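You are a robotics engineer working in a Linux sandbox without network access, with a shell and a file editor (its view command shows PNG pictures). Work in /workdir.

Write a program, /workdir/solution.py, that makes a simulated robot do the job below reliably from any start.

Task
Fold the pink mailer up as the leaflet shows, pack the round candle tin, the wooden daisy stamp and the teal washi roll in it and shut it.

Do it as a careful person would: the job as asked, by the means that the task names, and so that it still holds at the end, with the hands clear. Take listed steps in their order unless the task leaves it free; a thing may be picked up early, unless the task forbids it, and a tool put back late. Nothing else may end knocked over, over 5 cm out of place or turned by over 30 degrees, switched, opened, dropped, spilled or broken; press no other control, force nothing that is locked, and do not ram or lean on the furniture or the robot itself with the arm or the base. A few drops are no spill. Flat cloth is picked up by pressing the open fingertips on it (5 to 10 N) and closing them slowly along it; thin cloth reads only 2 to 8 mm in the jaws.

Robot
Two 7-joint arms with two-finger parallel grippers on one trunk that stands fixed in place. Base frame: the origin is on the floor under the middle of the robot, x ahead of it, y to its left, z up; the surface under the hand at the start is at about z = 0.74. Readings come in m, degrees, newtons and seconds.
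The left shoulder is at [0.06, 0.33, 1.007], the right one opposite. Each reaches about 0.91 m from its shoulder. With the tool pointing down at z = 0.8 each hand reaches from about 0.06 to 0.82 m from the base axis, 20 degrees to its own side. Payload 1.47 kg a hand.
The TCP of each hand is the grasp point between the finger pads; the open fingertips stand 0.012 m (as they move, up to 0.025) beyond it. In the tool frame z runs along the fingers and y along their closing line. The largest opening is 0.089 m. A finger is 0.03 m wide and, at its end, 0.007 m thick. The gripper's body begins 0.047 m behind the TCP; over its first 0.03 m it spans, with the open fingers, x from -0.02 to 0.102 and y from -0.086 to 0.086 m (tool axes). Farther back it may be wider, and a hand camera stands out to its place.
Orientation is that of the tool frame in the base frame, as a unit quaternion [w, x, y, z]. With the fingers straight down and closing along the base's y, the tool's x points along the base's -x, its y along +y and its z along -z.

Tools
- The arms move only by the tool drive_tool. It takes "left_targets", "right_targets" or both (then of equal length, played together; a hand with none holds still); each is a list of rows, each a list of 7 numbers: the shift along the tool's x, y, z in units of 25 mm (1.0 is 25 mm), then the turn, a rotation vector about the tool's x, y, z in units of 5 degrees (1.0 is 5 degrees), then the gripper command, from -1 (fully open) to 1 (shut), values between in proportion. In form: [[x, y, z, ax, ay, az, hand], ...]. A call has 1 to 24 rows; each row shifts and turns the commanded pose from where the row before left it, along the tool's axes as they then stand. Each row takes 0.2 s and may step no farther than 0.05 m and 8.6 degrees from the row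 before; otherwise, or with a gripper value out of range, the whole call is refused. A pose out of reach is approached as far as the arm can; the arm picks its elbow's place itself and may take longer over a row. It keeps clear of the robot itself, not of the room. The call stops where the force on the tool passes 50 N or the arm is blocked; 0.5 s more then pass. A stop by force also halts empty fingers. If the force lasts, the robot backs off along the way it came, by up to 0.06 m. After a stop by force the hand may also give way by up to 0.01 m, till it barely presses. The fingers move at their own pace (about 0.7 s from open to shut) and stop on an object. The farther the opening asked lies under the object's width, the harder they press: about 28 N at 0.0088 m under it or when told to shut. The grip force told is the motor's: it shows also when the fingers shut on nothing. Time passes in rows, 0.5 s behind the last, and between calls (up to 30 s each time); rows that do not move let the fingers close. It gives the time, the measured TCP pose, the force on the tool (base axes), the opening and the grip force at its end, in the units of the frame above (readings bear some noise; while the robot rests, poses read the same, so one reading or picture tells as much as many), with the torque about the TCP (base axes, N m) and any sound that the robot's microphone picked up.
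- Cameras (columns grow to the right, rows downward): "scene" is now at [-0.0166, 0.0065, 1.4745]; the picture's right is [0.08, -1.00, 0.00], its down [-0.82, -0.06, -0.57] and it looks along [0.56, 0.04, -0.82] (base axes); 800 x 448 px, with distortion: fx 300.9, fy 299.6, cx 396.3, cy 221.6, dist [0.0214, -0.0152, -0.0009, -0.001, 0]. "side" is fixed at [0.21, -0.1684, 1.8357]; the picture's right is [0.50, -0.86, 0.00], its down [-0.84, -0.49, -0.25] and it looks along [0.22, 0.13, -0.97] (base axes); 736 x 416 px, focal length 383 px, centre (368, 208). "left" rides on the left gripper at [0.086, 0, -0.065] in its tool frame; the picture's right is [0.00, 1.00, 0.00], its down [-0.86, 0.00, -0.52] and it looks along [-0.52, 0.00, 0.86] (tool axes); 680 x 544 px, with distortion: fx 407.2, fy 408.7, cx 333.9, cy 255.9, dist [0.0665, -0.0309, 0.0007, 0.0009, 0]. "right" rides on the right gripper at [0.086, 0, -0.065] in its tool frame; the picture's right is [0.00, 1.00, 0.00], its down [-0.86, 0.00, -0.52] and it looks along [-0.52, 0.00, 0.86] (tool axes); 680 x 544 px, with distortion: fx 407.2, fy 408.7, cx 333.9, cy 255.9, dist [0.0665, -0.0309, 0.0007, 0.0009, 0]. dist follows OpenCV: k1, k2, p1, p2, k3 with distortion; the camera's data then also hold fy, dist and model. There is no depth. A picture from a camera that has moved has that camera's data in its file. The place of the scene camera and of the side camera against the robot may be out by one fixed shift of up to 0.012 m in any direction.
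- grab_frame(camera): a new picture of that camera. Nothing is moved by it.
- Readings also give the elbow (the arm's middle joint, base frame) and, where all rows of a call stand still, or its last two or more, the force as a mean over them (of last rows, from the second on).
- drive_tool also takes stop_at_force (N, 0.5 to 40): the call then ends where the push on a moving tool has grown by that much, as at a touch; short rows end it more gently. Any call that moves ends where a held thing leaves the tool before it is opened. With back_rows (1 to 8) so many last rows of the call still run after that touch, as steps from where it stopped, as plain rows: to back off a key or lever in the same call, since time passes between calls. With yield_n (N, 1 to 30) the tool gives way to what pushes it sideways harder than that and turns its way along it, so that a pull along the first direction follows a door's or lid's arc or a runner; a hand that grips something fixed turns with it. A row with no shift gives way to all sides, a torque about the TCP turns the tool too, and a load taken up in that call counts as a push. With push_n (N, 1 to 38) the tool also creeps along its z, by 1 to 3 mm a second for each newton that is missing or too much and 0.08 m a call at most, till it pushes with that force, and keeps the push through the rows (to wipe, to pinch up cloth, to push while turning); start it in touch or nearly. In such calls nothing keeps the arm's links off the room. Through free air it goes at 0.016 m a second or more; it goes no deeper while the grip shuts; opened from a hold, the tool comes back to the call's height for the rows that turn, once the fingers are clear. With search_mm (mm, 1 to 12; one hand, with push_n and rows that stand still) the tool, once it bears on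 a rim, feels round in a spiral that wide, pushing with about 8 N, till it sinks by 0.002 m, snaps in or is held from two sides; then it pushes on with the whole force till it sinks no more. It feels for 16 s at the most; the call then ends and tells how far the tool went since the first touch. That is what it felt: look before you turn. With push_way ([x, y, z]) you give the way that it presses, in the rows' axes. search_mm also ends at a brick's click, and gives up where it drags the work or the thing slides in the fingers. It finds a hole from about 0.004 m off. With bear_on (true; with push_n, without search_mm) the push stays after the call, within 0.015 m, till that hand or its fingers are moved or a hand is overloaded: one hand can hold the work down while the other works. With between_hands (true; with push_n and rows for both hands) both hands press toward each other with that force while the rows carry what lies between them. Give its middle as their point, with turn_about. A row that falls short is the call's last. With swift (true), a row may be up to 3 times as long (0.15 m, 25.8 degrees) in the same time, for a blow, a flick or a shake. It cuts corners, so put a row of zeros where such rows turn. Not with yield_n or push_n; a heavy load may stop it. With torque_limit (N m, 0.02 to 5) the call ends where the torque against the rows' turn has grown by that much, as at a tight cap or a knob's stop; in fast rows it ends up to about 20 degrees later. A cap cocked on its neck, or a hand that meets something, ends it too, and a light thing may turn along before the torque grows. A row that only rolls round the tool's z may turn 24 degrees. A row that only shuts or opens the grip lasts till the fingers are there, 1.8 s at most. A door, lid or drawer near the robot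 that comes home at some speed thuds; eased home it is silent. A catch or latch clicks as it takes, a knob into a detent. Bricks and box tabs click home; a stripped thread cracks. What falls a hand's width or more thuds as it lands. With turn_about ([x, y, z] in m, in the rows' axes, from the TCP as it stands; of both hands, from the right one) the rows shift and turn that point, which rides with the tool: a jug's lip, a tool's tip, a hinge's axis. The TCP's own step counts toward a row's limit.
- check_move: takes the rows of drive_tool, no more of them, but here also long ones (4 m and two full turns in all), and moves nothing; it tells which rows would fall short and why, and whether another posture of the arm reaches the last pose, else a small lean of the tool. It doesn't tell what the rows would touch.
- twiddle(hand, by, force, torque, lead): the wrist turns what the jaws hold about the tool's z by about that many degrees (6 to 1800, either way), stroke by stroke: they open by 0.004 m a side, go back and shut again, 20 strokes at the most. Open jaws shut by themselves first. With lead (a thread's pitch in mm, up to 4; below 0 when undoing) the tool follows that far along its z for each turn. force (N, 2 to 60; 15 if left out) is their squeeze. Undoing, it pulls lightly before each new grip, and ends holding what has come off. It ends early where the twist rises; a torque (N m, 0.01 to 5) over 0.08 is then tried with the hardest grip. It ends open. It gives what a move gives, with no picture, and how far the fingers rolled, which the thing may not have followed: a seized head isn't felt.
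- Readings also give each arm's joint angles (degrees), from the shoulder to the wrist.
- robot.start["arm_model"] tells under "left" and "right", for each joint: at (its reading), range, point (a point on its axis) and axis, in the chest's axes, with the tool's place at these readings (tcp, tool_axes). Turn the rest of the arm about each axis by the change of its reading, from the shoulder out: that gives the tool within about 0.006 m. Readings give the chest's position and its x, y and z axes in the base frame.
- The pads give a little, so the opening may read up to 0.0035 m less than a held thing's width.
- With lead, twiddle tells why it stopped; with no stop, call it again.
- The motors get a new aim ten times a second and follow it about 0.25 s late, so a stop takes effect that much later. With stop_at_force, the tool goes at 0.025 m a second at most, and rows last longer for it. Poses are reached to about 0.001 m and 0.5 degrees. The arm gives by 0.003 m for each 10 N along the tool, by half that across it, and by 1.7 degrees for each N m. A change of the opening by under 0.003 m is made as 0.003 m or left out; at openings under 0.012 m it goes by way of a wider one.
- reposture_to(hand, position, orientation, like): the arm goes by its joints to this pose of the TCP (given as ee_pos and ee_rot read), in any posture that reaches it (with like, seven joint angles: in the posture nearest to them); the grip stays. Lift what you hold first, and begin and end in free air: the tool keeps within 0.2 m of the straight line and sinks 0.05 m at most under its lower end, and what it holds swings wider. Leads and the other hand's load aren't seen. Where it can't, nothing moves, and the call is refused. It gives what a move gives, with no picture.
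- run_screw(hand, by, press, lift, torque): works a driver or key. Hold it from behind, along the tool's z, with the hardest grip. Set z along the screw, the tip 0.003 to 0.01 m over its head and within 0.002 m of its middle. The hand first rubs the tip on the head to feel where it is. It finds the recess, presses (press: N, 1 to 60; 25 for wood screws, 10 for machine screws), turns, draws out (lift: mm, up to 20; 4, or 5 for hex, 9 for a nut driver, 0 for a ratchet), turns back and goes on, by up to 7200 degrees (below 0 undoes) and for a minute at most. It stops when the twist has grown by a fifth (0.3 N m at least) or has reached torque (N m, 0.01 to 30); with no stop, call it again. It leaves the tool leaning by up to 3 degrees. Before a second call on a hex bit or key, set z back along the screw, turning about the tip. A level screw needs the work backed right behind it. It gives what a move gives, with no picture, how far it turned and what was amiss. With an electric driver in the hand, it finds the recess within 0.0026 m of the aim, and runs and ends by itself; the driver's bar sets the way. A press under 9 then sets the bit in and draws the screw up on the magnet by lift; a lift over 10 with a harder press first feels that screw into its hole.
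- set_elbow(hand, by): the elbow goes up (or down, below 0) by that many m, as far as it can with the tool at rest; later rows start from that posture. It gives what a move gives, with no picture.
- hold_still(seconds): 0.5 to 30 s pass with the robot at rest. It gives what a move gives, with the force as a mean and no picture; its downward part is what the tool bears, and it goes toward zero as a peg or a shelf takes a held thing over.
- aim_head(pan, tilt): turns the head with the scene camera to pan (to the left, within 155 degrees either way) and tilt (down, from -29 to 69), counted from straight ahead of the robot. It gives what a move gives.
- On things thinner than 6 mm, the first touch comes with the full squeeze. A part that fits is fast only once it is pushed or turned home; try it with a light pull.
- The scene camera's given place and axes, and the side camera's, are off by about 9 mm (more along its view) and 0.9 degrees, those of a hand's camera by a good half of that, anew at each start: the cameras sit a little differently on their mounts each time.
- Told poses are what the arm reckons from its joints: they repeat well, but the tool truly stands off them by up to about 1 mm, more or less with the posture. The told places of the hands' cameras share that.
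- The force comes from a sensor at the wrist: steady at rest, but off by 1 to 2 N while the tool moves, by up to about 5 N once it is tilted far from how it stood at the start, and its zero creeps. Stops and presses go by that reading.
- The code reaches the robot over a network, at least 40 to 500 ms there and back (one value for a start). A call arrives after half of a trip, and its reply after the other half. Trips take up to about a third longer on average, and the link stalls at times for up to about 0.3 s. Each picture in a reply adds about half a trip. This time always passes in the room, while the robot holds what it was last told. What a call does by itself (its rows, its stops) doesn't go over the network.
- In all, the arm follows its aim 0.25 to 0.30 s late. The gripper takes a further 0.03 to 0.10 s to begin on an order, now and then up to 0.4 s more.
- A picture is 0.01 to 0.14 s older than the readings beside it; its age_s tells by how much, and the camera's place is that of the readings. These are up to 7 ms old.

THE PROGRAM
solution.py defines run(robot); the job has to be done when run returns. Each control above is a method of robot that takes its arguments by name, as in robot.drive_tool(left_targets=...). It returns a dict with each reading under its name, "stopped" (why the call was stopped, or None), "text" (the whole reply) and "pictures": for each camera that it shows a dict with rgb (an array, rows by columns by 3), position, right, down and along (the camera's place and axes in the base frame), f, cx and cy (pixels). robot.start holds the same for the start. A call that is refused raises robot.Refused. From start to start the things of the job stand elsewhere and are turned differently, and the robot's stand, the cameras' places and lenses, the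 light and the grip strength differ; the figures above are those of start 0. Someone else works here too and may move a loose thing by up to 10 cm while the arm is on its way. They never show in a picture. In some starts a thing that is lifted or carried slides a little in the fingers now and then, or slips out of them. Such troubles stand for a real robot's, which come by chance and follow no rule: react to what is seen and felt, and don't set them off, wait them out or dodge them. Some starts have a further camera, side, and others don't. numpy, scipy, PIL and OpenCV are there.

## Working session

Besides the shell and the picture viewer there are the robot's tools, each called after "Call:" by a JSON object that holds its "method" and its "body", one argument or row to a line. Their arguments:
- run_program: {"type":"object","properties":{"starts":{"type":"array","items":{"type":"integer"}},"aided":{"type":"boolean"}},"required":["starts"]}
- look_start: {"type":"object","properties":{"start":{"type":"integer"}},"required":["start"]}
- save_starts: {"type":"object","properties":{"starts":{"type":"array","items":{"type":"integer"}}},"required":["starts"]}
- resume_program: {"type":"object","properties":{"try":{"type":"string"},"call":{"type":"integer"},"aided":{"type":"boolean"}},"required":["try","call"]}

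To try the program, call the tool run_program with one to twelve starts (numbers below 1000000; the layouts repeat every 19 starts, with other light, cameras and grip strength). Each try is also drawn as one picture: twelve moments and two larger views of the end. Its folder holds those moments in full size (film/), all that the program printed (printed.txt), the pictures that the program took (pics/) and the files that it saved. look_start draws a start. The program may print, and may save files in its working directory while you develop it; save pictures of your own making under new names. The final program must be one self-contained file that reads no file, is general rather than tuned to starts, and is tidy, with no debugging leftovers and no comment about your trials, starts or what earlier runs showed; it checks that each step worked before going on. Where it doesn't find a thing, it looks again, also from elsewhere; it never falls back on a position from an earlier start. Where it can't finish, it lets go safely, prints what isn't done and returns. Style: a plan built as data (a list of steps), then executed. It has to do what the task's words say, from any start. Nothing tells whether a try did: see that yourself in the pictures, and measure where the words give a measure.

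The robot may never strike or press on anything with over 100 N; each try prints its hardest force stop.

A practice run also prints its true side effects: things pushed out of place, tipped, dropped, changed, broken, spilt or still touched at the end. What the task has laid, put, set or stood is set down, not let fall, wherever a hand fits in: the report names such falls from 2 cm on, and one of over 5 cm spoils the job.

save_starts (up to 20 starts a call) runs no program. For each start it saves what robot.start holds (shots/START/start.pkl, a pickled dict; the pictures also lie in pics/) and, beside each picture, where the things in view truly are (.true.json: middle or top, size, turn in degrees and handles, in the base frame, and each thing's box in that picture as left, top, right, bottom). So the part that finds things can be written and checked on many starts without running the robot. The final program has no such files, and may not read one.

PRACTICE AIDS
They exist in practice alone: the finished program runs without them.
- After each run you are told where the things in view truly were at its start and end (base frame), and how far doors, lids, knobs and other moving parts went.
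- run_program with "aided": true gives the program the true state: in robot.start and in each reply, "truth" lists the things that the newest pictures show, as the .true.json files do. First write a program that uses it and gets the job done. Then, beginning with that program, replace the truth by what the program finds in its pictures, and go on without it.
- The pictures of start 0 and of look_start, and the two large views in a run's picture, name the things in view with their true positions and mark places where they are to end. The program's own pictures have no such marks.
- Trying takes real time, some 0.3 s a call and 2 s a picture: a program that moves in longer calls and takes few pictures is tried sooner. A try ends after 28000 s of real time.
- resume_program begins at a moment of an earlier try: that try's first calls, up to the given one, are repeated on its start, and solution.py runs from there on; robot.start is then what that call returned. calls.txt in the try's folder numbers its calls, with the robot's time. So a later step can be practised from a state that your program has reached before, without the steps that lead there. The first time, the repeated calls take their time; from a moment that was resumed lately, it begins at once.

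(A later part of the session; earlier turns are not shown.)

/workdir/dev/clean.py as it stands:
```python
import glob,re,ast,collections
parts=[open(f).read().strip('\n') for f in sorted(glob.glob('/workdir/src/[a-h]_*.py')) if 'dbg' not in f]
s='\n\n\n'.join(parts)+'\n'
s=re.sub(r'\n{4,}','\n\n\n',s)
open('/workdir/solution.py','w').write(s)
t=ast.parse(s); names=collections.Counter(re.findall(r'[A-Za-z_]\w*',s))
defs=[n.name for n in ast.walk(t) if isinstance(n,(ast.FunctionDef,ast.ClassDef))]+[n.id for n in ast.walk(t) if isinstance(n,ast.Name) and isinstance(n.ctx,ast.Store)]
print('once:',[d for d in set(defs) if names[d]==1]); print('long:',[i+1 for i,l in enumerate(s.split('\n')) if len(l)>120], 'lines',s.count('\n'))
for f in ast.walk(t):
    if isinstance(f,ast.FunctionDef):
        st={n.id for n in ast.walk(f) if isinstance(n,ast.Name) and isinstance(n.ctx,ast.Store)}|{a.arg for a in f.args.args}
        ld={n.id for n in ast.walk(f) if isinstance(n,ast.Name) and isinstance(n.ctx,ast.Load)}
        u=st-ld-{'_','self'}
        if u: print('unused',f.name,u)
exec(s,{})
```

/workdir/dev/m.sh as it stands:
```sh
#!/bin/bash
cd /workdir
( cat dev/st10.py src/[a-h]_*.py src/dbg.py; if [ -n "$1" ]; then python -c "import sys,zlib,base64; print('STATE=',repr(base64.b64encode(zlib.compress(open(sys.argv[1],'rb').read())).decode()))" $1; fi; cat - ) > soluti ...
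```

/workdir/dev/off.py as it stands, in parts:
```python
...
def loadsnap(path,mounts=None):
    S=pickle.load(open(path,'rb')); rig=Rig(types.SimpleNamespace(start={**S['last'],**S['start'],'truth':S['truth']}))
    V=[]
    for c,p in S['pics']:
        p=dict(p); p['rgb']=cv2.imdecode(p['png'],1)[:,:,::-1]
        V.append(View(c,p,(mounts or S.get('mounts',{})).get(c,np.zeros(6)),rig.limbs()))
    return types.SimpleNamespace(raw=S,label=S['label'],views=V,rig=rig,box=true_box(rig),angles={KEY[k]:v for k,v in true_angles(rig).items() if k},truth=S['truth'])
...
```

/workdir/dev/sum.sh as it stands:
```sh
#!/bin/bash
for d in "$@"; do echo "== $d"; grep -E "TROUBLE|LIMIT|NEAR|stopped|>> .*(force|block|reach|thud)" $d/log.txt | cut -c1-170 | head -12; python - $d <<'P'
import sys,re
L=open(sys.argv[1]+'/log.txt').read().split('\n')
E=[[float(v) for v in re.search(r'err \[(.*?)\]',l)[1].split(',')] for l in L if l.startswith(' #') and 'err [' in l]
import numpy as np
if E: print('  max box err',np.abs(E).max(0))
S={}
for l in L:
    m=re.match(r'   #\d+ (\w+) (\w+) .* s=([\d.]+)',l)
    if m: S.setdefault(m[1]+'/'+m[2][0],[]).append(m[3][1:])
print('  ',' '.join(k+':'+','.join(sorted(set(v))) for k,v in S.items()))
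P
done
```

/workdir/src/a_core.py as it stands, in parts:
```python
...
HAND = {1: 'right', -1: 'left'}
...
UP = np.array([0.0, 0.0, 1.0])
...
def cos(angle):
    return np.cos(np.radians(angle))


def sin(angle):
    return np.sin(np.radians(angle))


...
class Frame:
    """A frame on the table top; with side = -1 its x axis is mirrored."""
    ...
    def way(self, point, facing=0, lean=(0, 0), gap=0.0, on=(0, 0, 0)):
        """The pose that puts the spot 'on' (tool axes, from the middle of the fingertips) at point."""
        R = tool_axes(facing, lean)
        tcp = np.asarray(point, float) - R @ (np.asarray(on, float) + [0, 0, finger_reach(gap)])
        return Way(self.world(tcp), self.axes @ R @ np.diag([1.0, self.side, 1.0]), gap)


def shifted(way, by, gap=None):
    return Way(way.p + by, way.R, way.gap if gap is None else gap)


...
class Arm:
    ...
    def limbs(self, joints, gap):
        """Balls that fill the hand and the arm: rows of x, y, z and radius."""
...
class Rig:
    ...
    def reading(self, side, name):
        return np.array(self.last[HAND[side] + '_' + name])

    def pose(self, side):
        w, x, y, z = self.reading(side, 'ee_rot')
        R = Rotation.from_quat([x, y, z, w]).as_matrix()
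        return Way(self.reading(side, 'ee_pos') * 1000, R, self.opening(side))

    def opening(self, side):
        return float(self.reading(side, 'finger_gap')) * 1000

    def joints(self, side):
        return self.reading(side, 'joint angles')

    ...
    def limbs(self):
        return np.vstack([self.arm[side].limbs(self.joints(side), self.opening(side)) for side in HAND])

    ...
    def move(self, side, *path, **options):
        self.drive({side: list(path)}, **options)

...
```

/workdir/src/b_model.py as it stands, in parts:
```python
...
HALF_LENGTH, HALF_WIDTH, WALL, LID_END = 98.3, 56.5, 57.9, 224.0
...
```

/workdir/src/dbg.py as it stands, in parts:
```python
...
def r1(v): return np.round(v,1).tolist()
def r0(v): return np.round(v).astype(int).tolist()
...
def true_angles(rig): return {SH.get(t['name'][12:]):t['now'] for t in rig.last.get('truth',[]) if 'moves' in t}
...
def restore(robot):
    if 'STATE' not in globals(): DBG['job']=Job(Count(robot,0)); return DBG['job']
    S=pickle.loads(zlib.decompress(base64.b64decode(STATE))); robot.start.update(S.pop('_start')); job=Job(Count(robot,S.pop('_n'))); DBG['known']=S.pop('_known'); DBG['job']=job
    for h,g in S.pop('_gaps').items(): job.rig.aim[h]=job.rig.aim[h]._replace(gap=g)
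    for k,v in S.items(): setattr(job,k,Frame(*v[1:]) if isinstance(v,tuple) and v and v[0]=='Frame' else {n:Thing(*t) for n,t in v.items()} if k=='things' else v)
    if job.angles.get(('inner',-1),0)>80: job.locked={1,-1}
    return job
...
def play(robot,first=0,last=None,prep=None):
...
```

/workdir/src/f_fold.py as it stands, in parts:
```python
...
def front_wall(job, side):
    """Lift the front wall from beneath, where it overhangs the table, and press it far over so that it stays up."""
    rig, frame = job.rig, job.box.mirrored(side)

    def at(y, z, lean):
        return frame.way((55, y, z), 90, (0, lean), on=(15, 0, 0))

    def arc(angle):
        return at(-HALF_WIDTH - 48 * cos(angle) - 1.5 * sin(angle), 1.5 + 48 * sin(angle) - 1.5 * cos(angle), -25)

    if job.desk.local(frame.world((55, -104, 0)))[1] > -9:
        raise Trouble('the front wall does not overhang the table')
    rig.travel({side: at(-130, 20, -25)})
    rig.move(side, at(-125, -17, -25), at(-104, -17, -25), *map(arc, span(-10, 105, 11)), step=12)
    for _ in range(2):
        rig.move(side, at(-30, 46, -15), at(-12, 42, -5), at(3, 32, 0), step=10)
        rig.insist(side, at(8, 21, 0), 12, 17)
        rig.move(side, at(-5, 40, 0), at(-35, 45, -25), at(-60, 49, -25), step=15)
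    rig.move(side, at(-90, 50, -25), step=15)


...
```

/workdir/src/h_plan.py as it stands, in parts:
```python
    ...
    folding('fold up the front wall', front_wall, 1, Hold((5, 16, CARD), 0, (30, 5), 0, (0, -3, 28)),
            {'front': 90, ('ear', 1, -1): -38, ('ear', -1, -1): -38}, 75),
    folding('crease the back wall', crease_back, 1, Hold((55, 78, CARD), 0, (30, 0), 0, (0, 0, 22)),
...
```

Call:
{"method": "run_program", "body": {
  "starts": [12,23],
  "aided": true
}}

```text
start 12: the program ran to its end; ended at 213 s after 124 calls; force stops 1, the hardest at 50 N; side effects: none; picture: runs/106_start12/film.png
truly, at the start (base frame, m): pink mailer middle [0.524, 0.017, 0.741], turned -133.0 degrees; round candle tin middle [0.505, -0.231, 0.751], turned 132.0 degrees; pink mailer inside top [0.527, 0.015, 0.743], turned -133.0 degrees; wooden daisy stamp middle [0.542, 0.431, 0.749], turned 28.0 degrees; washi roll middle [0.613, -0.27, 0.748], turned -155.0 degrees; pink mailer right lid wing middle [0.575, -0.178, 0.741], turned to 0.0 degrees (shut 90.0, open 0.0); pink mailer tuck flap middle [0.707, -0.152, 0.741], turned to -0.0 degrees (shut 90.0, open 0.0); pink mailer lid middle [0.648, -0.098, 0.741], turned to -0.0 degrees (shut 90.0, open 0.0); pink mailer right back ear middle [0.504, -0.128, 0.741], turned to 0.0 degrees (shut 90.0, open 0.0); pink mailer back wall middle [0.587, -0.041, 0.741], turned to -0.0 degrees (shut 90.0, open 0.0); pink mailer front wall middle [0.461, 0.075, 0.741], turned to 0.0 degrees (shut 90.0, open 0.0); pink mailer left front ear middle [0.543, 0.162, 0.741], turned to -0.0 degrees (shut 90.0, open 0.0); pink mailer right outer wall middle [0.437, -0.076, 0.741], turned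 to -0.0 degrees (shut 90.0, open 0.0); pink mailer right wall top middle [0.415, -0.1, 0.741], turned to 0.0 degrees (shut 90.0, open 0.0); pink mailer right inner wall middle [0.394, -0.124, 0.741], turned to 0.0 degrees (shut 90.0, open 0.0); pink mailer left lid wing middle [0.722, -0.019, 0.741], turned to 0.0 degrees (shut 90.0, open 0.0)
truly, at the end (base frame, m): pink mailer middle [0.457, 0.019, 0.742], turned -89.0 degrees; round candle tin middle [0.491, -0.297, 0.751], turned 131.0 degrees; pink mailer inside top [0.461, 0.019, 0.743], turned -89.0 degrees; wooden daisy stamp middle [0.542, 0.431, 0.749], turned 28.0 degrees; washi roll middle [0.61, -0.297, 0.748], turned -155.0 degrees; pink mailer right front ear middle [0.393, -0.102, 0.768], turned to -0.4 degrees (shut 90.0, open 0.0); pink mailer right inner wall middle [0.46, -0.173, 0.742], turned to -0.0 degrees (shut 90.0, open 0.0); pink mailer left front ear middle [0.389, 0.138, 0.768], turned to -0.4 degrees (shut 90.0, open 0.0); pink mailer left inner wall middle [0.453, 0.211, 0.742], turned to 0.0 degrees (shut 90.0, open 0.0); pink mailer right wall top middle [0.459, -0.141, 0.742], turned to 0.0 degrees (shut 90.0, open 0.0); pink mailer left wall top middle [0.454, 0.179, 0.742], turned to 0.0 degrees (shut 90.0, open 0.0); pink mailer right outer wall middle [0.459, -0.108, 0.742], turned to 0.1 degrees (shut 90.0, open 0.0); pink mailer left outer wall middle [0.454, 0.146, 0.742], turned to 0.0 degrees (shut 90.0, open 0.0); pink mailer left back ear middle [0.539, 0.14, 0.742], turned to 0.0 degrees (shut 90.0, open 0.0); pink mailer right back ear middle [0.543, -0.099, 0.742], turned to 0.1 degrees (shut 90.0, open 0.0); pink mailer left lid wing middle [0.625, 0.13, 0.742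], turned to 0.0 degrees (shut 90.0, open 0.0)
truly, parts that move: pink mailer right lid wing turns from 90 (shut) to 0 (open) degrees: 0 at the start, 0 to 0.1 on the way, 0.1 at the end; pink mailer tuck flap turns from 90 (shut) to 0 (open) degrees: -0 at the start, -0 to -0 on the way, -0 at the end; pink mailer lid turns from 90 (shut) to 0 (open) degrees: -0 at the start, -0 to -0 on the way, 0 at the end; pink mailer right back ear turns from 90 (shut) to 0 (open) degrees: 0 at the start, 0 to 0.1 on the way, 0.1 at the end; pink mailer back wall turns from 90 (shut) to 0 (open) degrees: -0 at the start, -0 to -0 on the way, -0 at the end; pink mailer front wall turns from 90 (shut) to 0 (open) degrees: 0 at the start, 0 to 132.5 on the way, 71.2 at the end; pink mailer left front ear turns from 90 (shut) to 0 (open) degrees: -0 at the start, -0.4 to -0 on the way, -0.4 at the end; pink mailer right outer wall turns from 90 (shut) to 0 (open) degrees: -0 at the start, -0 to 0.2 on the way, 0.1 at the end
fold up the front wall: stopped in row 7 (left hand): the force on the tool passed its limit at 50 N (the readings are from after the stop); the commanded pose is now the measured one
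   (call 71 )
fold up the front wall: not so yet
fold up the front wall: the front wall does not overhang the table
   (call 89 )
fold up the front wall: not so yet
fold up the front wall: the front wall does not overhang the table
   (call 104 )
fold up the front wall: not so yet
fold up the front wall: the front wall does not overhang the table
   (call 119 )
fold up the front wall: not so yet
FAILED at fold up the front wall call 124

start 23: the program ran to its end; ended at 944 s after 536 calls; force stops 0; side effects: none; picture: runs/106_start23/film.png
truly, at the start (base frame, m): pink mailer middle [0.635, 0.1, 0.741], turned 151.0 degrees; round candle tin middle [0.426, -0.18, 0.751], turned 122.0 degrees; pink mailer inside top [0.633, 0.097, 0.743], turned 151.0 degrees; wooden daisy stamp middle [0.605, 0.437, 0.749], turned -54.0 degrees; washi roll middle [0.596, -0.3, 0.748], turned -70.0 degrees; pink mailer tuck flap middle [0.512, -0.117, 0.741], turned to -0.0 degrees (shut 90.0, open 0.0); pink mailer right inner wall middle [0.468, 0.194, 0.741], turned to 0.0 degrees (shut 90.0, open 0.0); pink mailer right wall top middle [0.496, 0.179, 0.741], turned to 0.0 degrees (shut 90.0, open 0.0); pink mailer lid middle [0.552, -0.047, 0.741], turned to -0.0 degrees (shut 90.0, open 0.0); pink mailer right lid wing middle [0.457, 0.005, 0.741], turned to 0.0 degrees (shut 90.0, open 0.0); pink mailer right outer wall middle [0.524, 0.163, 0.741], turned to -0.0 degrees (shut 90.0, open 0.0); pink mailer right back ear middle [0.489, 0.086, 0.741], turned to 0.0 degrees (shut 90.0, open 0.0); pink mailer right front ear middle [0.572, 0.232, 0.741], turned to -0.0 degrees (shut 90.0, open 0.0); pink mailer left lid wing middle [0.646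, -0.101, 0.741], turned to 0.0 degrees (shut 90.0, open 0.0); washi roll middle [0.47, 0.41, 0.748], turned 0.0 degrees; pink mailer back wall middle [0.593, 0.026, 0.741], turned to -0.0 degrees (shut 90.0, open 0.0)
truly, at the end (base frame, m): pink mailer middle [0.496, 0.002, 0.741], turned -90.0 degrees; round candle tin middle [0.493, 0.05, 0.754], turned 62.0 degrees; pink mailer inside top [0.5, 0.002, 0.743], turned -90.0 degrees; wooden daisy stamp middle [0.493, 0.001, 0.752], turned 0.0 degrees; washi roll middle [0.494, -0.051, 0.751], turned -129.0 degrees; pink mailer right wall top middle [0.497, -0.094, 0.8], turned to 89.7 degrees (shut 90.0, open 0.0); pink mailer left wall top middle [0.496, 0.097, 0.799], turned to 93.7 degrees (shut 90.0, open 0.0); pink mailer right lid wing middle [0.497, -0.086, 0.776], turned to 89.0 degrees (shut 90.0, open 0.0); pink mailer right outer wall middle [0.497, -0.097, 0.771], turned to 89.5 degrees (shut 90.0, open 0.0); pink mailer left lid wing middle [0.496, 0.089, 0.776], turned to 89.3 degrees (shut 90.0, open 0.0); pink mailer left outer wall middle [0.496, 0.1, 0.771], turned to 89.5 degrees (shut 90.0, open 0.0); pink mailer right inner wall middle [0.497, -0.09, 0.771], turned to 89.6 degrees (shut 90.0, open 0.0); pink mailer right back ear middle [0.528, -0.093, 0.769], turned to 89.5 degrees (shut 90.0, open 0.0); pink mailer left back ear middle [0.527, 0.097, 0.769], turned to 89.5 degrees (shut 90.0, open 0.0); pink mailer left inner wall middle [0.496, 0.093, 0.771], turned to 85.6 degrees (shut 90.0, open 0.0); pink mailer left front ear middle [0.464, 0.097, 0.77], turned to 89.5 degrees (shut 90.0, open 0.0)
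truly, parts that move: pink mailer tuck flap turns from 90 (shut) to 0 (open) degrees: -0 at the start, -0 to 107.4 on the way, 88.5 at the end; pink mailer right inner wall turns from 90 (shut) to 0 (open) degrees: 0 at the start, 0 to 104 on the way, 89.6 at the end; pink mailer right wall top turns from 90 (shut) to 0 (open) degrees: 0 at the start, 0 to 90.7 on the way, 89.7 at the end; pink mailer lid turns from 90 (shut) to 0 (open) degrees: -0 at the start, -65 to 91.1 on the way, 91.1 at the end; pink mailer right lid wing turns from 90 (shut) to 0 (open) degrees: 0 at the start, 0 to 172 on the way, 89 at the end; pink mailer right outer wall turns from 90 (shut) to 0 (open) degrees: -0 at the start, -0 to 90.4 on the way, 89.5 at the end; pink mailer right back ear turns from 90 (shut) to 0 (open) degrees: 0 at the start, -67.3 to 157.8 on the way, 89.5 at the end; pink mailer right front ear turns from 90 (shut) to 0 (open) degrees: -0 at the start, -75.7 to 155.9 on the way, 89.5 at the end
ALL DONE
```

```bash
cd /workdir && python3 dev/clean.py; for d in $(ls -d runs/* | tail -2); do dev/sum.sh $d; grep -E "LEFT|ease|STOP|^#" $d/log.txt | cut -c1-110 | awk '/^#/{printf "\n%s",$2; next}{printf " |%s",$0}' | sed 's/  */ /g'; echo; done
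```

```text
once: []
long: [] lines 1708
== runs/106_start12
   STOP 71 ['execute', 'attempt', 'act', 'fold', 'front_wall', 'move'] ["right joints allow a turn about the tool's z of: [130.0, -260.0]", 'stops so far: 1, the hardest 
   TROUBLE at 71
   TROUBLE at 89
   TROUBLE at 104
   TROUBLE at 119
  max box err [0.7 0.9 0.8]
   tin/s:.63 roll/s:.50 stamp/s:.88 tin/r:.66,.67 roll/r:.85

1
2 | STOP 71 ['execute', 'attempt', 'act', 'fold', 'front_wall', 'move'] ["right joints allow a turn about the t | ease left [1, 1, 2] [3, -2, 40]
2 | ease left [-2, -1, 26] [0, 0, 25]
2 | ease left [-3, 0, 28] [0, -1, 24]
2 | ease left [-4, 0, 28] [-1, 0, 24]
== runs/106_start23
  max box err [1.9 2.3 1. ]
   tin/s:.67 roll/s:.49 stamp/s:.85 tin/r:.55,.61,.66,.79,.80 tin/l:.57,.59 stamp/l:.57,.85 stamp/r:.85 roll/r:.32,.82 roll/l:.79,.80

1
2 | ease left [1, 1, 28] [-1, 0, 23]
3 | ease left [0, 0, 22] [0, 0, 24]
4 | ease left [0, 1, 30] [-1, 0, 25]
5 | ease right [-1, -2, 25] [0, 0, 25]
6 | ease right [0, 0, 24] [0, -1, 25]
7 | ease left [0, 0, 23] [0, 0, 26]
8 | ease left [-1, 0, 24] [0, 0, 25]
9
10 | ease right [-1, -1, 28] [1, 0, 25]
11 | LEFT 313 row 1 (right hand): t [0, 0, 23] [0, 0, -1] {-1} | ease left [0, 0, 24] [0, 0, 26]
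12
13 | LEFT 359 row 1 (left hand): th [0, -1, -1] [0, 0, 23] {1} | LEFT 364 row 1 (left hand): th [0, -1, -1] [0, 0, 24] {1} | ease right [0, 0, 23] [0, 0, 26]
14 | ease left [-2, 0, 29] [0, 1, 25]
15 | ease right [0, 0, 28] [0, 0, 25]
16 | ease left [0, 0, 28] [-1, 0, 24]
17
18
19
20 | LEFT 531 row 3 (left hand): th [2, 0, 1] [0, 0, 0] set() | ease left [-1, -1, 24] [-1, 0, 24]
```

```bash
cd /workdir; sed -n '/ 2 fold up the front/,$p' runs/106_start12/log.txt | head -16 | cut -c1-900; sed -n 58,76p runs/106_start12/calls.txt | tr '\n' ';'; echo; grep -A5 " 2 fold up the front" runs/093_start12/log.txt | cut -c1-200; ls runs/106_start12/film
```

```text
#58 2 fold up the front wall
 #61 [449, 19, -91] err [0.3, 0.5, -0.5]  
 #68 [449, 19, -91] err [0.3, 0.1, -0.3]  
   STOP 71 ['execute', 'attempt', 'act', 'fold', 'front_wall', 'move'] ["right joints allow a turn about the tool's z of: [130.0, -260.0]", 'stops so far: 1, the hardest at 50 N', 'stopped in row 7 (left hand): the force on the tool passed its limit at 50 N (the readings are from after the stop); the commanded pose is now the measured one']
      right q [23, 12, 17, 133, -13, 32, 52] at [418, -36, 806] F [0, -1, 2] path [([378, -35, 804], -1, [-25, 1]), ([397, -35, 806], -1, [-15, 0]), ([419, -36, 805], -1, [-5, 0]), ([436, -36, 796], -1, [0, 0])]
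   TROUBLE at 71
   ease left [1, 1, 2] [3, -2, 40]
 #79 [457, 18, -89] err [-0.6, 0.7, -0.4] F=71 
#79 2 fold up the front wall
 #82 [457, 18, -89] err [-0.2, 0.7, -0.1]  
 #89 [457, 18, -89] err [-0.2, 0.7, -0.2]  
   TROUBLE at 89
   ease left [-2, -1, 26] [0, 0, 25]
 #94 [457, 19, -89] err [0.1, 0.8, -0.4]  ~F=74
#94 2 fold up the front wall
 #97 [457, 19, -89] err [0.6, 0.5, -0.2]  
58 117.2 s grab_frame;59 120.0 s drive_tool;60 120.3 s grab_frame;61 120.7 s grab_frame;62 122.5 s drive_tool;63 123.9 s drive_tool;64 125.8 s drive_tool;65 126.8 s drive_tool;66 127.8 s drive_tool;67 128.1 s grab_frame;68 128.5 s grab_frame;69 132.7 s drive_tool;70 137.1 s drive_tool;71 139.1 s drive_tool;72 140.3 s drive_tool;73 142.5 s drive_tool;74 144.2 s drive_tool;75 148.4 s drive_tool;76 152.2 s drive_tool;
#58 2 fold up the front wall
 #61 [449, 18, -91] err [-0.2, -0.5, -0.6]  
 #67 [449, 18, -91] err [-0.0, -0.8, -0.5]  
 #82 [454, 19, -90] err [0.1, 0.5, -0.1] eRF=-38 eLF=-38 F=87 
#82 3 crease the back wall
 #85 [454, 19, -90] err [0.5, 0.7, 0.0]  
00_0s.png
01_14s.png
02_35s.png
03_55s.png
04_78s.png
05_93s.png
06_117s.png
07_128s.png
08_153s.png
09_173s.png
10_198s.png
11_213s.png
```

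```bash
cd /workdir && dev/m.sh <<'E'
@guarded
def run(robot):
    job=restore(robot); rig=job.rig; rig.bearing={-1}
    frame=Frame(449.1,18.7,-91.3)
    def at(y,z,lean): return frame.way((55,y,z),90,(0,lean),on=(15,0,0))
    rig.aim[1]=rig.aim[1]._replace(gap=0)
    def st():
        a,c=[rig.arm[h].limbs(rig.joints(h),rig.opening(h)) for h in HAND]
        D=np.linalg.norm(a[:,None,:3]-c[None,:,:3],axis=2)-a[:,None,3]-c[None,:,3]
        print('F',true_angles(rig).get('F'),'L',r1(rig.pose(-1).p),r0(rig.reading(-1,'wrist_force')),r1(rig.joints(-1)),'R',r0(rig.pose(1).p),r0(rig.reading(1,'wrist_force')),round(D.min()),r0(np.unravel_index(D.argmin(),D.shape)))
    st()
    for p in ((-36,48,-20),(-30,46,-15),(-21,44,-10),(-12,42,-5),(-5,37,-2.5),(3,32,0)):
        rig.move(1,at(*p),step=10); st()
E
python3 - <<'E'
exec(open('/workdir/dev/off.py').read())
for f in ('106_start12/look068','106_start12/look061','093_start12/look067','106_start12/look089'):
    S=loadsnap(f'runs/{f}.pkl'); print(f,S.rig.joints(-1),S.rig.reading(-1,'elbow'),S.rig.reading(-1,'wrist_force'),S.rig.joints(1))
E
```

```text
106_start12/look068 [ 63.1  28.9 -38.1 124.3  73.4  48.9  58.8] [0.169  0.1859 1.2431] [-3.1 -1.  30. ] [ 36.2   0.9 -16.3 118.1   9.5  59.4  98.1]
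106_start12/look061 [ 68.9  16.1 -45.3 124.3  56.4  51.8  74.5] [0.1373 0.2352 1.2781] [ 0.4 -0.7  0.1] [ 36.2   0.9 -16.3 118.1   9.5  59.4  98.1]
093_start12/look067 [ 63.3  29.  -38.3 124.3  73.3  48.9  59.1] [0.1692 0.186  1.243 ] [-2.4 -1.4 27.7] [ 33.1   0.5 -13.  118.4   8.9  59.4  99.3]
106_start12/look089 [ 61.8  29.  -36.9 123.8  74.   47.8  60.3] [0.172 0.187 1.243] [-1.3 -1.6 25.9] [  6.4  -9.5   8.5 123.1  14.3  64.3  98.5]
```

Call:
{"method": "resume_program", "body": {
  "try": "106_start12",
  "call": 70,
  "aided": true
}}

```text
start 12: the program ran to its end; ended at 144 s after 6 calls; force stops 0; side effects: wj mailer is still touched; wj mailer front is still touched; picture: runs/107_start12/film.png
truly, at the start (base frame, m): pink mailer middle [0.524, 0.017, 0.741], turned -133.0 degrees; round candle tin middle [0.505, -0.231, 0.751], turned 132.0 degrees; pink mailer inside top [0.527, 0.015, 0.743], turned -133.0 degrees; wooden daisy stamp middle [0.542, 0.431, 0.749], turned 28.0 degrees; washi roll middle [0.613, -0.27, 0.748], turned -155.0 degrees; pink mailer right lid wing middle [0.575, -0.178, 0.741], turned to 0.0 degrees (shut 90.0, open 0.0); pink mailer tuck flap middle [0.707, -0.152, 0.741], turned to -0.0 degrees (shut 90.0, open 0.0); pink mailer lid middle [0.648, -0.098, 0.741], turned to -0.0 degrees (shut 90.0, open 0.0); pink mailer right back ear middle [0.504, -0.128, 0.741], turned to 0.0 degrees (shut 90.0, open 0.0); pink mailer back wall middle [0.587, -0.041, 0.741], turned to -0.0 degrees (shut 90.0, open 0.0); pink mailer front wall middle [0.461, 0.075, 0.741], turned to 0.0 degrees (shut 90.0, open 0.0); pink mailer left front ear middle [0.543, 0.162, 0.741], turned to -0.0 degrees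 (shut 90.0, open 0.0); pink mailer right outer wall middle [0.437, -0.076, 0.741], turned to -0.0 degrees (shut 90.0, open 0.0); pink mailer right wall top middle [0.415, -0.1, 0.741], turned to 0.0 degrees (shut 90.0, open 0.0); pink mailer right inner wall middle [0.394, -0.124, 0.741], turned to 0.0 degrees (shut 90.0, open 0.0); pink mailer left lid wing middle [0.722, -0.019, 0.741], turned to 0.0 degrees (shut 90.0, open 0.0)
truly, at the end (base frame, m): pink mailer middle [0.45, 0.019, 0.741], turned -91.0 degrees; round candle tin middle [0.491, -0.297, 0.751], turned 131.0 degrees; pink mailer inside top [0.454, 0.019, 0.743], turned -91.0 degrees; wooden daisy stamp middle [0.542, 0.431, 0.749], turned 28.0 degrees; washi roll middle [0.61, -0.297, 0.748], turned -155.0 degrees; pink mailer front wall middle [0.416, 0.019, 0.759], turned to 143.4 degrees (shut 90.0, open 0.0); pink mailer back wall middle [0.536, 0.017, 0.742], turned to 0.0 degrees (shut 90.0, open 0.0); pink mailer right front ear middle [0.409, -0.099, 0.764], turned to -18.5 degrees (shut 90.0, open 0.0); pink mailer right outer wall middle [0.447, -0.109, 0.742], turned to 0.0 degrees (shut 90.0, open 0.0); pink mailer left outer wall middle [0.452, 0.146, 0.742], turned to 0.0 degrees (shut 90.0, open 0.0); pink mailer left front ear middle [0.413, 0.138, 0.764], turned to -18.5 degrees (shut 90.0, open 0.0); pink mailer right wall top middle [0.447, -0.141, 0.742], turned to 0.0 degrees (shut 90.0, open 0.0); pink mailer left back ear middle [0.536, 0.137, 0.742], turned to 0.0 degrees (shut 90.0, open 0.0); pink mailer right back ear middle [0.532, -0.103, 0.742], turned to 0.0 degrees (shut 90.0, open 0.0); pink mailer left wall top middle [0.453, 0.179, 0.742], turned to 0.0 degrees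 (shut 90.0, open 0.0); pink mailer right inner wall middle [0.446, -0.173, 0.742], turned to -0.0 degrees (shut 90.0, open 0.0)
truly, parts that move: pink mailer right lid wing turns from 90 (shut) to 0 (open) degrees: 0 at the start, 0 to 0.1 on the way, 0.1 at the end; pink mailer tuck flap turns from 90 (shut) to 0 (open) degrees: -0 at the start, -0 to -0 on the way, -0 at the end; pink mailer lid turns from 90 (shut) to 0 (open) degrees: -0 at the start, -0 to -0 on the way, -0 at the end; pink mailer right back ear turns from 90 (shut) to 0 (open) degrees: 0 at the start, 0 to 0 on the way, 0 at the end; pink mailer back wall turns from 90 (shut) to 0 (open) degrees: -0 at the start, -0 to -0 on the way, 0 at the end; pink mailer front wall turns from 90 (shut) to 0 (open) degrees: 0 at the start, 0 to 143.4 on the way, 143.4 at the end; pink mailer left front ear turns from 90 (shut) to 0 (open) degrees: -0 at the start, -18.5 to -0 on the way, -18.5 at the end; pink mailer right outer wall turns from 90 (shut) to 0 (open) degrees: -0 at the start, -0 to -0 on the way, 0 at the end
F 102.9 L [466.0, 36.7, 770.6] [-3, -1, 30] [63.1, 28.9, -38.1, 124.3, 73.5, 48.9, 58.8] R [378, -36, 804] [-6, 0, 2] 63 [43, 43]
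F 114.6 L [466.0, 36.7, 770.6] [-2, -1, 30] [63.1, 28.9, -38.1, 124.3, 73.5, 48.9, 58.8] R [389, -35, 805] [-5, 0, 0] 53 [43, 43]
F 122.6 L [466.0, 36.7, 770.6] [-2, -1, 30] [63.1, 28.9, -38.1, 124.3, 73.5, 48.9, 58.8] R [398, -35, 805] [-5, 0, 0] 45 [43, 44]
F 131.4 L [466.0, 36.8, 770.6] [-2, -1, 30] [63.1, 28.9, -38.1, 124.3, 73.5, 48.9, 58.7] R [409, -35, 806] [-4, -1, 2] 37 [43, 44]
F 134.9 L [466.1, 36.8, 770.6] [-2, -2, 29] [63.1, 28.9, -38.1, 124.3, 73.5, 48.8, 58.8] R [420, -35, 807] [-3, 1, 3] 31 [43, 44]
F 139.2 L [466.1, 36.8, 770.6] [-2, -1, 29] [63.1, 28.9, -38.1, 124.3, 73.5, 48.8, 58.8] R [428, -35, 804] [-4, 0, 6] 28 [43, 44]
F 143.3 L [466.1, 36.8, 770.6] [-2, -1, 30] [63.1, 29.0, -38.1, 124.3, 73.5, 48.8, 58.7] R [437, -34, 802] [-5, 0, 8] 21 [44, 0]
```

```bash
cd /workdir && dev/m.sh <<'E'
@guarded
def run(robot):
    job=restore(robot); rig=job.rig; rig.bearing={-1}
    frame=Frame(449.1,18.7,-91.3)
    def at(y,z,lean): return frame.way((55,y,z),90,(0,lean),on=(15,0,0))
    def arc(angle):
        return at(-HALF_WIDTH - 48 * cos(angle) - 1.5 * sin(angle), 1.5 + 48 * sin(angle) - 1.5 * cos(angle), -25)
    rig.aim[1]=arc(105)
    def st():
        print(rig.last['time'],'F',true_angles(rig).get('F'),'L',r1(rig.pose(-1).p),r0(rig.reading(-1,'wrist_force')),r1(rig.joints(-1)),'R',r0(rig.pose(1).p),r0(rig.reading(1,'wrist_force')),r0(rig.joints(1)),rig.last['stopped'])
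    st()
    try:
        for _ in range(3):
            rig.move(1, at(-30, 46, -15), at(-12, 42, -5), at(3, 32, 0), step=10); st()
            rig.move(1, at(-5, 40, 0), at(-35, 45, -25), at(-60, 49, -25), step=15); st()
    except Stopped: st()
E
```

```text
(no output)
```

Call:
{"method": "resume_program", "body": {
  "try": "106_start12",
  "call": 70,
  "aided": true
}}

```text
start 12: the program ran to its end; ended at 139 s after 1 calls; force stops 1, the hardest at 50 N; side effects: wj mailer is still touched; wj mailer front is still touched; picture: runs/108_start12/film.png
truly, at the start (base frame, m): pink mailer middle [0.524, 0.017, 0.741], turned -133.0 degrees; round candle tin middle [0.505, -0.231, 0.751], turned 132.0 degrees; pink mailer inside top [0.527, 0.015, 0.743], turned -133.0 degrees; wooden daisy stamp middle [0.542, 0.431, 0.749], turned 28.0 degrees; washi roll middle [0.613, -0.27, 0.748], turned -155.0 degrees; pink mailer right lid wing middle [0.575, -0.178, 0.741], turned to 0.0 degrees (shut 90.0, open 0.0); pink mailer tuck flap middle [0.707, -0.152, 0.741], turned to -0.0 degrees (shut 90.0, open 0.0); pink mailer lid middle [0.648, -0.098, 0.741], turned to -0.0 degrees (shut 90.0, open 0.0); pink mailer right back ear middle [0.504, -0.128, 0.741], turned to 0.0 degrees (shut 90.0, open 0.0); pink mailer back wall middle [0.587, -0.041, 0.741], turned to -0.0 degrees (shut 90.0, open 0.0); pink mailer front wall middle [0.461, 0.075, 0.741], turned to 0.0 degrees (shut 90.0, open 0.0); pink mailer left front ear middle [0.543, 0.162, 0.741], turned to -0.0 degrees (shut 90.0, open 0.0); pink mailer right outer wall middle [0.437, -0.076, 0.741], turned to -0.0 degrees (shut 90.0, open 0.0); pink mailer right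 wall top middle [0.415, -0.1, 0.741], turned to 0.0 degrees (shut 90.0, open 0.0); pink mailer right inner wall middle [0.394, -0.124, 0.741], turned to 0.0 degrees (shut 90.0, open 0.0); pink mailer left lid wing middle [0.722, -0.019, 0.741], turned to 0.0 degrees (shut 90.0, open 0.0)
truly, at the end (base frame, m): pink mailer middle [0.455, 0.018, 0.741], turned -90.0 degrees; round candle tin middle [0.491, -0.297, 0.751], turned 131.0 degrees; pink mailer inside top [0.459, 0.018, 0.743], turned -90.0 degrees; wooden daisy stamp middle [0.542, 0.431, 0.749], turned 28.0 degrees; washi roll middle [0.61, -0.297, 0.748], turned -155.0 degrees; pink mailer front wall middle [0.418, 0.018, 0.763], turned to 131.8 degrees (shut 90.0, open 0.0); pink mailer right front ear middle [0.417, -0.102, 0.762], turned to -0.4 degrees (shut 90.0, open 0.0); pink mailer back wall middle [0.541, 0.019, 0.742], turned to 0.0 degrees (shut 90.0, open 0.0); pink mailer right outer wall middle [0.456, -0.109, 0.742], turned to 0.2 degrees (shut 90.0, open 0.0); pink mailer left front ear middle [0.417, 0.138, 0.762], turned to -0.4 degrees (shut 90.0, open 0.0); pink mailer left outer wall middle [0.455, 0.146, 0.742], turned to 0.0 degrees (shut 90.0, open 0.0); pink mailer left back ear middle [0.539, 0.138, 0.742], turned to 0.0 degrees (shut 90.0, open 0.0); pink mailer right wall top middle [0.456, -0.142, 0.742], turned to 0.0 degrees (shut 90.0, open 0.0); pink mailer left wall top middle [0.455, 0.178, 0.742], turned to 0.0 degrees (shut 90.0, open 0.0); pink mailer right back ear middle [0.54, -0.101, 0.742], turned to 0.1 degrees (shut 90.0, open 0.0); pink mailer right inner wall middle [0.456, -0.173, 0.742], turned to -0.0 degrees (shut 90.0, open 0.0)
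truly, parts that move: pink mailer right lid wing turns from 90 (shut) to 0 (open) degrees: 0 at the start, 0 to 0 on the way, 0 at the end; pink mailer tuck flap turns from 90 (shut) to 0 (open) degrees: -0 at the start, -0 to -0 on the way, -0 at the end; pink mailer lid turns from 90 (shut) to 0 (open) degrees: -0 at the start, -0 to -0 on the way, -0 at the end; pink mailer right back ear turns from 90 (shut) to 0 (open) degrees: 0 at the start, 0 to 0.1 on the way, 0.1 at the end; pink mailer back wall turns from 90 (shut) to 0 (open) degrees: -0 at the start, -0 to -0 on the way, 0 at the end; pink mailer front wall turns from 90 (shut) to 0 (open) degrees: 0 at the start, 0 to 132.5 on the way, 131.8 at the end; pink mailer left front ear turns from 90 (shut) to 0 (open) degrees: -0 at the start, -0.4 to -0 on the way, -0.4 at the end; pink mailer right outer wall turns from 90 (shut) to 0 (open) degrees: -0 at the start, -0 to 0.2 on the way, 0.2 at the end
137.1 F 102.9 L [466.0, 36.7, 770.6] [-3, -1, 30] [63.1, 28.9, -38.1, 124.3, 73.5, 48.9, 58.8] R [378, -36, 804] [-6, 0, 2] [34, 6, 10, 145, -59, 22, 100] None
139.1 F 132.5 L [467.1, 37.1, 771.4] [1, -1, 2] [63.0, 28.6, -38.0, 124.5, 73.5, 48.5, 58.7] R [417, -36, 806] [-1, 1, 2] [23, 12, 17, 133, -13, 32, 52] stopped in row 7 (left hand): the force on the tool passed its limit at 50 N (the readings are from after the stop); the commanded pose is now the measured one
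```

```bash
cd /workdir && dev/m.sh <<'E'
@guarded
def run(robot):
    job=restore(robot); rig=job.rig; rig.bearing={-1}
    frame=Frame(449.1,18.7,-91.3)
    def at(y,z,lean): return frame.way((55,y,z),90,(0,lean),on=(15,0,0))
    def arc(angle):
        return at(-HALF_WIDTH - 48 * cos(angle) - 1.5 * sin(angle), 1.5 + 48 * sin(angle) - 1.5 * cos(angle), -25)
    rig.aim[1]=arc(105)
    def st(l=''):
        print(l,'F',true_angles(rig).get('F'),true_angles(rig).get('eRF'),'L',r1(rig.pose(-1).p),r0(rig.reading(-1,'wrist_force')),'R',r0(rig.pose(1).p),r0(rig.reading(1,'wrist_force')),r0(rig.joints(1)),(rig.last['stopped'] or '')[:40])
    P=[at(-30, 46, -15), at(-12, 42, -5), at(3, 32, 0)]
    try:
        rig.move(1,arc(60),shifted(arc(60),40*UP),shifted(arc(105),30*UP),step=10); st('up')
        rig.move(1,*(shifted(w,30*UP) for w in P),step=10); st('high')
        rig.move(1,shifted(arc(105),30*UP),shifted(arc(60),40*UP),arc(60),arc(80),arc(105),step=10); st('back')
        rig.move(1,*P,step=10); st('real')
    except Stopped: st()
E
```

```text
(no output)
```

Call:
{"method": "resume_program", "body": {
  "try": "106_start12",
  "call": 70,
  "aided": true
}}

```text
start 12: the program ran to its end; ended at 149 s after 4 calls; force stops 0; side effects: wj mailer is still touched; wj mailer front is still touched; picture: runs/109_start12/film.png
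truly, at the start (base frame, m): pink mailer middle [0.524, 0.017, 0.741], turned -133.0 degrees; round candle tin middle [0.505, -0.231, 0.751], turned 132.0 degrees; pink mailer inside top [0.527, 0.015, 0.743], turned -133.0 degrees; wooden daisy stamp middle [0.542, 0.431, 0.749], turned 28.0 degrees; washi roll middle [0.613, -0.27, 0.748], turned -155.0 degrees; pink mailer right lid wing middle [0.575, -0.178, 0.741], turned to 0.0 degrees (shut 90.0, open 0.0); pink mailer tuck flap middle [0.707, -0.152, 0.741], turned to -0.0 degrees (shut 90.0, open 0.0); pink mailer lid middle [0.648, -0.098, 0.741], turned to -0.0 degrees (shut 90.0, open 0.0); pink mailer right back ear middle [0.504, -0.128, 0.741], turned to 0.0 degrees (shut 90.0, open 0.0); pink mailer back wall middle [0.587, -0.041, 0.741], turned to -0.0 degrees (shut 90.0, open 0.0); pink mailer front wall middle [0.461, 0.075, 0.741], turned to 0.0 degrees (shut 90.0, open 0.0); pink mailer left front ear middle [0.543, 0.162, 0.741], turned to -0.0 degrees (shut 90.0, open 0.0); pink mailer right outer wall middle [0.437, -0.076, 0.741], turned to -0.0 degrees (shut 90.0, open 0.0); pink mailer right wall top middle [0.415, -0.1, 0.741], turned to 0.0 degrees (shut 90.0, open 0.0); pink mailer right inner wall middle [0.394, -0.124, 0.741], turned to 0.0 degrees (shut 90.0, open 0.0); pink mailer left lid wing middle [0.722, -0.019, 0.741], turned to 0.0 degrees (shut 90.0, open 0.0)
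truly, at the end (base frame, m): pink mailer middle [0.451, 0.019, 0.741], turned -91.0 degrees; round candle tin middle [0.491, -0.297, 0.751], turned 131.0 degrees; pink mailer inside top [0.455, 0.019, 0.743], turned -91.0 degrees; wooden daisy stamp middle [0.542, 0.431, 0.749], turned 28.0 degrees; washi roll middle [0.61, -0.297, 0.748], turned -155.0 degrees; pink mailer front wall middle [0.418, 0.02, 0.759], turned to 143.4 degrees (shut 90.0, open 0.0); pink mailer back wall middle [0.537, 0.018, 0.742], turned to 0.0 degrees (shut 90.0, open 0.0); pink mailer right front ear middle [0.411, -0.099, 0.764], turned to -17.3 degrees (shut 90.0, open 0.0); pink mailer right outer wall middle [0.449, -0.108, 0.742], turned to 0.0 degrees (shut 90.0, open 0.0); pink mailer left outer wall middle [0.453, 0.147, 0.742], turned to 0.0 degrees (shut 90.0, open 0.0); pink mailer left front ear middle [0.414, 0.139, 0.764], turned to -17.3 degrees (shut 90.0, open 0.0); pink mailer right wall top middle [0.449, -0.14, 0.742], turned to 0.0 degrees (shut 90.0, open 0.0); pink mailer left back ear middle [0.537, 0.138, 0.742], turned to 0.0 degrees (shut 90.0, open 0.0); pink mailer right back ear middle [0.534, -0.102, 0.742], turned to 0.0 degrees (shut 90.0, open 0.0); pink mailer left wall top middle [0.454, 0.179, 0.742], turned to 0.0 degrees (shut 90.0, open 0.0); pink mailer right inner wall middle [0.448, -0.172, 0.742], turned to -0.0 degrees (shut 90.0, open 0.0)
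truly, parts that move: pink mailer right lid wing turns from 90 (shut) to 0 (open) degrees: 0 at the start, 0 to 0 on the way, 0 at the end; pink mailer tuck flap turns from 90 (shut) to 0 (open) degrees: -0 at the start, -0 to -0 on the way, -0 at the end; pink mailer lid turns from 90 (shut) to 0 (open) degrees: -0 at the start, -0 to -0 on the way, -0 at the end; pink mailer right back ear turns from 90 (shut) to 0 (open) degrees: 0 at the start, 0 to 0 on the way, 0 at the end; pink mailer back wall turns from 90 (shut) to 0 (open) degrees: -0 at the start, -0 to -0 on the way, 0 at the end; pink mailer front wall turns from 90 (shut) to 0 (open) degrees: 0 at the start, 0 to 143.4 on the way, 143.4 at the end; pink mailer left front ear turns from 90 (shut) to 0 (open) degrees: -0 at the start, -17.3 to -0 on the way, -17.3 at the end; pink mailer right outer wall turns from 90 (shut) to 0 (open) degrees: -0 at the start, -0 to 0.1 on the way, 0 at the end
up F 51.0 0.0 L [466.0, 36.8, 770.6] [-2, -1, 30] R [380, -36, 834] [-2, 1, 0] [35, 0, 11, 146, -49, 24, 90] 
high F 51.0 0.0 L [466.0, 36.8, 770.6] [-3, -1, 30] R [436, -37, 826] [0, 0, 0] [27, 14, 11, 126, -4, 42, 42] 
back F 92.8 0.0 L [467.4, 37.9, 770.5] [-3, 0, 32] R [384, -35, 820] [-4, -8, 32] [35, 3, 10, 145, -58, 23, 100] 
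real F 143.2 -16.1 L [467.4, 37.9, 770.5] [-2, -1, 29] R [435, -34, 801] [-7, 0, 11] [24, 17, 14, 126, -6, 37, 44]
```

```bash
cd /workdir && python3 - <<'E'
p='src/f_fold.py'; s=open(p).read()
s=s.replace("rig.move(side, at(-30, 46, -15), at(-12, 42, -5), at(3, 32, 0), step=10)","rig.move(side, at(-30, 46, -15), at(-12, 42, -5), at(3, 32, 0), step=4)")
open(p,'w').write(s)
p='src/h_plan.py'; s=open(p).read()
s=s.replace("('ear', -1, -1): -38}, 75),","('ear', -1, -1): -38}, 75)._replace(back=1),")
open(p,'w').write(s)
E
dev/m.sh <<'E'
@guarded
def run(robot):
    job=restore(robot); rig=job.rig; rig.bearing={-1}
    frame=Frame(449.1,18.7,-91.3)
    def at(y,z,lean): return frame.way((55,y,z),90,(0,lean),on=(15,0,0))
    def arc(angle):
        return at(-HALF_WIDTH - 48 * cos(angle) - 1.5 * sin(angle), 1.5 + 48 * sin(angle) - 1.5 * cos(angle), -25)
    rig.aim[1]=arc(105)
    def st(l=''):
        print(l,'F',true_angles(rig).get('F'),true_angles(rig).get('eRF'),'L',r1(rig.pose(-1).p),r0(rig.reading(-1,'wrist_force')),'R',r0(rig.pose(1).p),r0(rig.reading(1,'wrist_force')),r0(rig.joints(1)),(rig.last['stopped'] or '')[:40])
    try:
        rig.move(1,at(-30, 46, -15), at(-12, 42, -5), at(3, 32, 0),step=4); st('real')
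    except Stopped: st()
E
```

```text
(no output)
```

Call:
{"method": "resume_program", "body": {
  "try": "106_start12",
  "call": 70,
  "aided": true
}}

```text
start 12: the program ran to its end; ended at 141 s after 1 calls; force stops 0; side effects: wj mailer is still touched; wj mailer front is still touched; picture: runs/110_start12/film.png
truly, at the start (base frame, m): pink mailer middle [0.524, 0.017, 0.741], turned -133.0 degrees; round candle tin middle [0.505, -0.231, 0.751], turned 132.0 degrees; pink mailer inside top [0.527, 0.015, 0.743], turned -133.0 degrees; wooden daisy stamp middle [0.542, 0.431, 0.749], turned 28.0 degrees; washi roll middle [0.613, -0.27, 0.748], turned -155.0 degrees; pink mailer right lid wing middle [0.575, -0.178, 0.741], turned to 0.0 degrees (shut 90.0, open 0.0); pink mailer tuck flap middle [0.707, -0.152, 0.741], turned to -0.0 degrees (shut 90.0, open 0.0); pink mailer lid middle [0.648, -0.098, 0.741], turned to -0.0 degrees (shut 90.0, open 0.0); pink mailer right back ear middle [0.504, -0.128, 0.741], turned to 0.0 degrees (shut 90.0, open 0.0); pink mailer back wall middle [0.587, -0.041, 0.741], turned to -0.0 degrees (shut 90.0, open 0.0); pink mailer front wall middle [0.461, 0.075, 0.741], turned to 0.0 degrees (shut 90.0, open 0.0); pink mailer left front ear middle [0.543, 0.162, 0.741], turned to -0.0 degrees (shut 90.0, open 0.0); pink mailer right outer wall middle [0.437, -0.076, 0.741], turned to -0.0 degrees (shut 90.0, open 0.0); pink mailer right wall top middle [0.415, -0.1, 0.741], turned to 0.0 degrees (shut 90.0, open 0.0); pink mailer right inner wall middle [0.394, -0.124, 0.741], turned to 0.0 degrees (shut 90.0, open 0.0); pink mailer left lid wing middle [0.722, -0.019, 0.741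], turned to 0.0 degrees (shut 90.0, open 0.0)
truly, at the end (base frame, m): pink mailer middle [0.453, 0.019, 0.741], turned -90.0 degrees; round candle tin middle [0.491, -0.297, 0.751], turned 131.0 degrees; pink mailer inside top [0.457, 0.019, 0.743], turned -90.0 degrees; wooden daisy stamp middle [0.542, 0.431, 0.749], turned 28.0 degrees; washi roll middle [0.61, -0.297, 0.748], turned -155.0 degrees; pink mailer front wall middle [0.42, 0.019, 0.758], turned to 144.3 degrees (shut 90.0, open 0.0); pink mailer right front ear middle [0.413, -0.099, 0.765], turned to -20.9 degrees (shut 90.0, open 0.0); pink mailer back wall middle [0.539, 0.018, 0.742], turned to 0.0 degrees (shut 90.0, open 0.0); pink mailer right outer wall middle [0.452, -0.109, 0.742], turned to 0.2 degrees (shut 90.0, open 0.0); pink mailer left front ear middle [0.414, 0.137, 0.765], turned to -20.9 degrees (shut 90.0, open 0.0); pink mailer left outer wall middle [0.453, 0.146, 0.742], turned to 0.0 degrees (shut 90.0, open 0.0); pink mailer right wall top middle [0.452, -0.141, 0.742], turned to 0.0 degrees (shut 90.0, open 0.0); pink mailer left back ear middle [0.537, 0.138, 0.742], turned to 0.0 degrees (shut 90.0, open 0.0); pink mailer right back ear middle [0.537, -0.101, 0.742], turned to 0.1 degrees (shut 90.0, open 0.0); pink mailer left wall top middle [0.453, 0.178, 0.742], turned to 0.0 degrees (shut 90.0, open 0.0); pink mailer right inner wall middle [0.452, -0.173, 0.742], turned to -0.0 degrees (shut 90.0, open 0.0)
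truly, parts that move: pink mailer right lid wing turns from 90 (shut) to 0 (open) degrees: 0 at the start, 0 to 0 on the way, 0 at the end; pink mailer tuck flap turns from 90 (shut) to 0 (open) degrees: -0 at the start, -0 to -0 on the way, -0 at the end; pink mailer lid turns from 90 (shut) to 0 (open) degrees: -0 at the start, -0 to -0 on the way, -0 at the end; pink mailer right back ear turns from 90 (shut) to 0 (open) degrees: 0 at the start, 0 to 0.1 on the way, 0.1 at the end; pink mailer back wall turns from 90 (shut) to 0 (open) degrees: -0 at the start, -0 to -0 on the way, 0 at the end; pink mailer front wall turns from 90 (shut) to 0 (open) degrees: 0 at the start, 0 to 144.3 on the way, 144.3 at the end; pink mailer left front ear turns from 90 (shut) to 0 (open) degrees: -0 at the start, -20.9 to -0 on the way, -20.9 at the end; pink mailer right outer wall turns from 90 (shut) to 0 (open) degrees: -0 at the start, -0 to 0.2 on the way, 0.2 at the end
real F 144.1 -20.2 L [467.4, 37.4, 770.6] [0, -1, 28] R [437, -36, 801] [-4, -1, 8] [20, 18, 18, 126, -9, 38, 46]
```

```bash
cd /workdir && dev/m.sh runs/106_start12/state079.pkl <<'E'
def run(robot): play(robot,1,5)
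E
```

```text
(no output)
```

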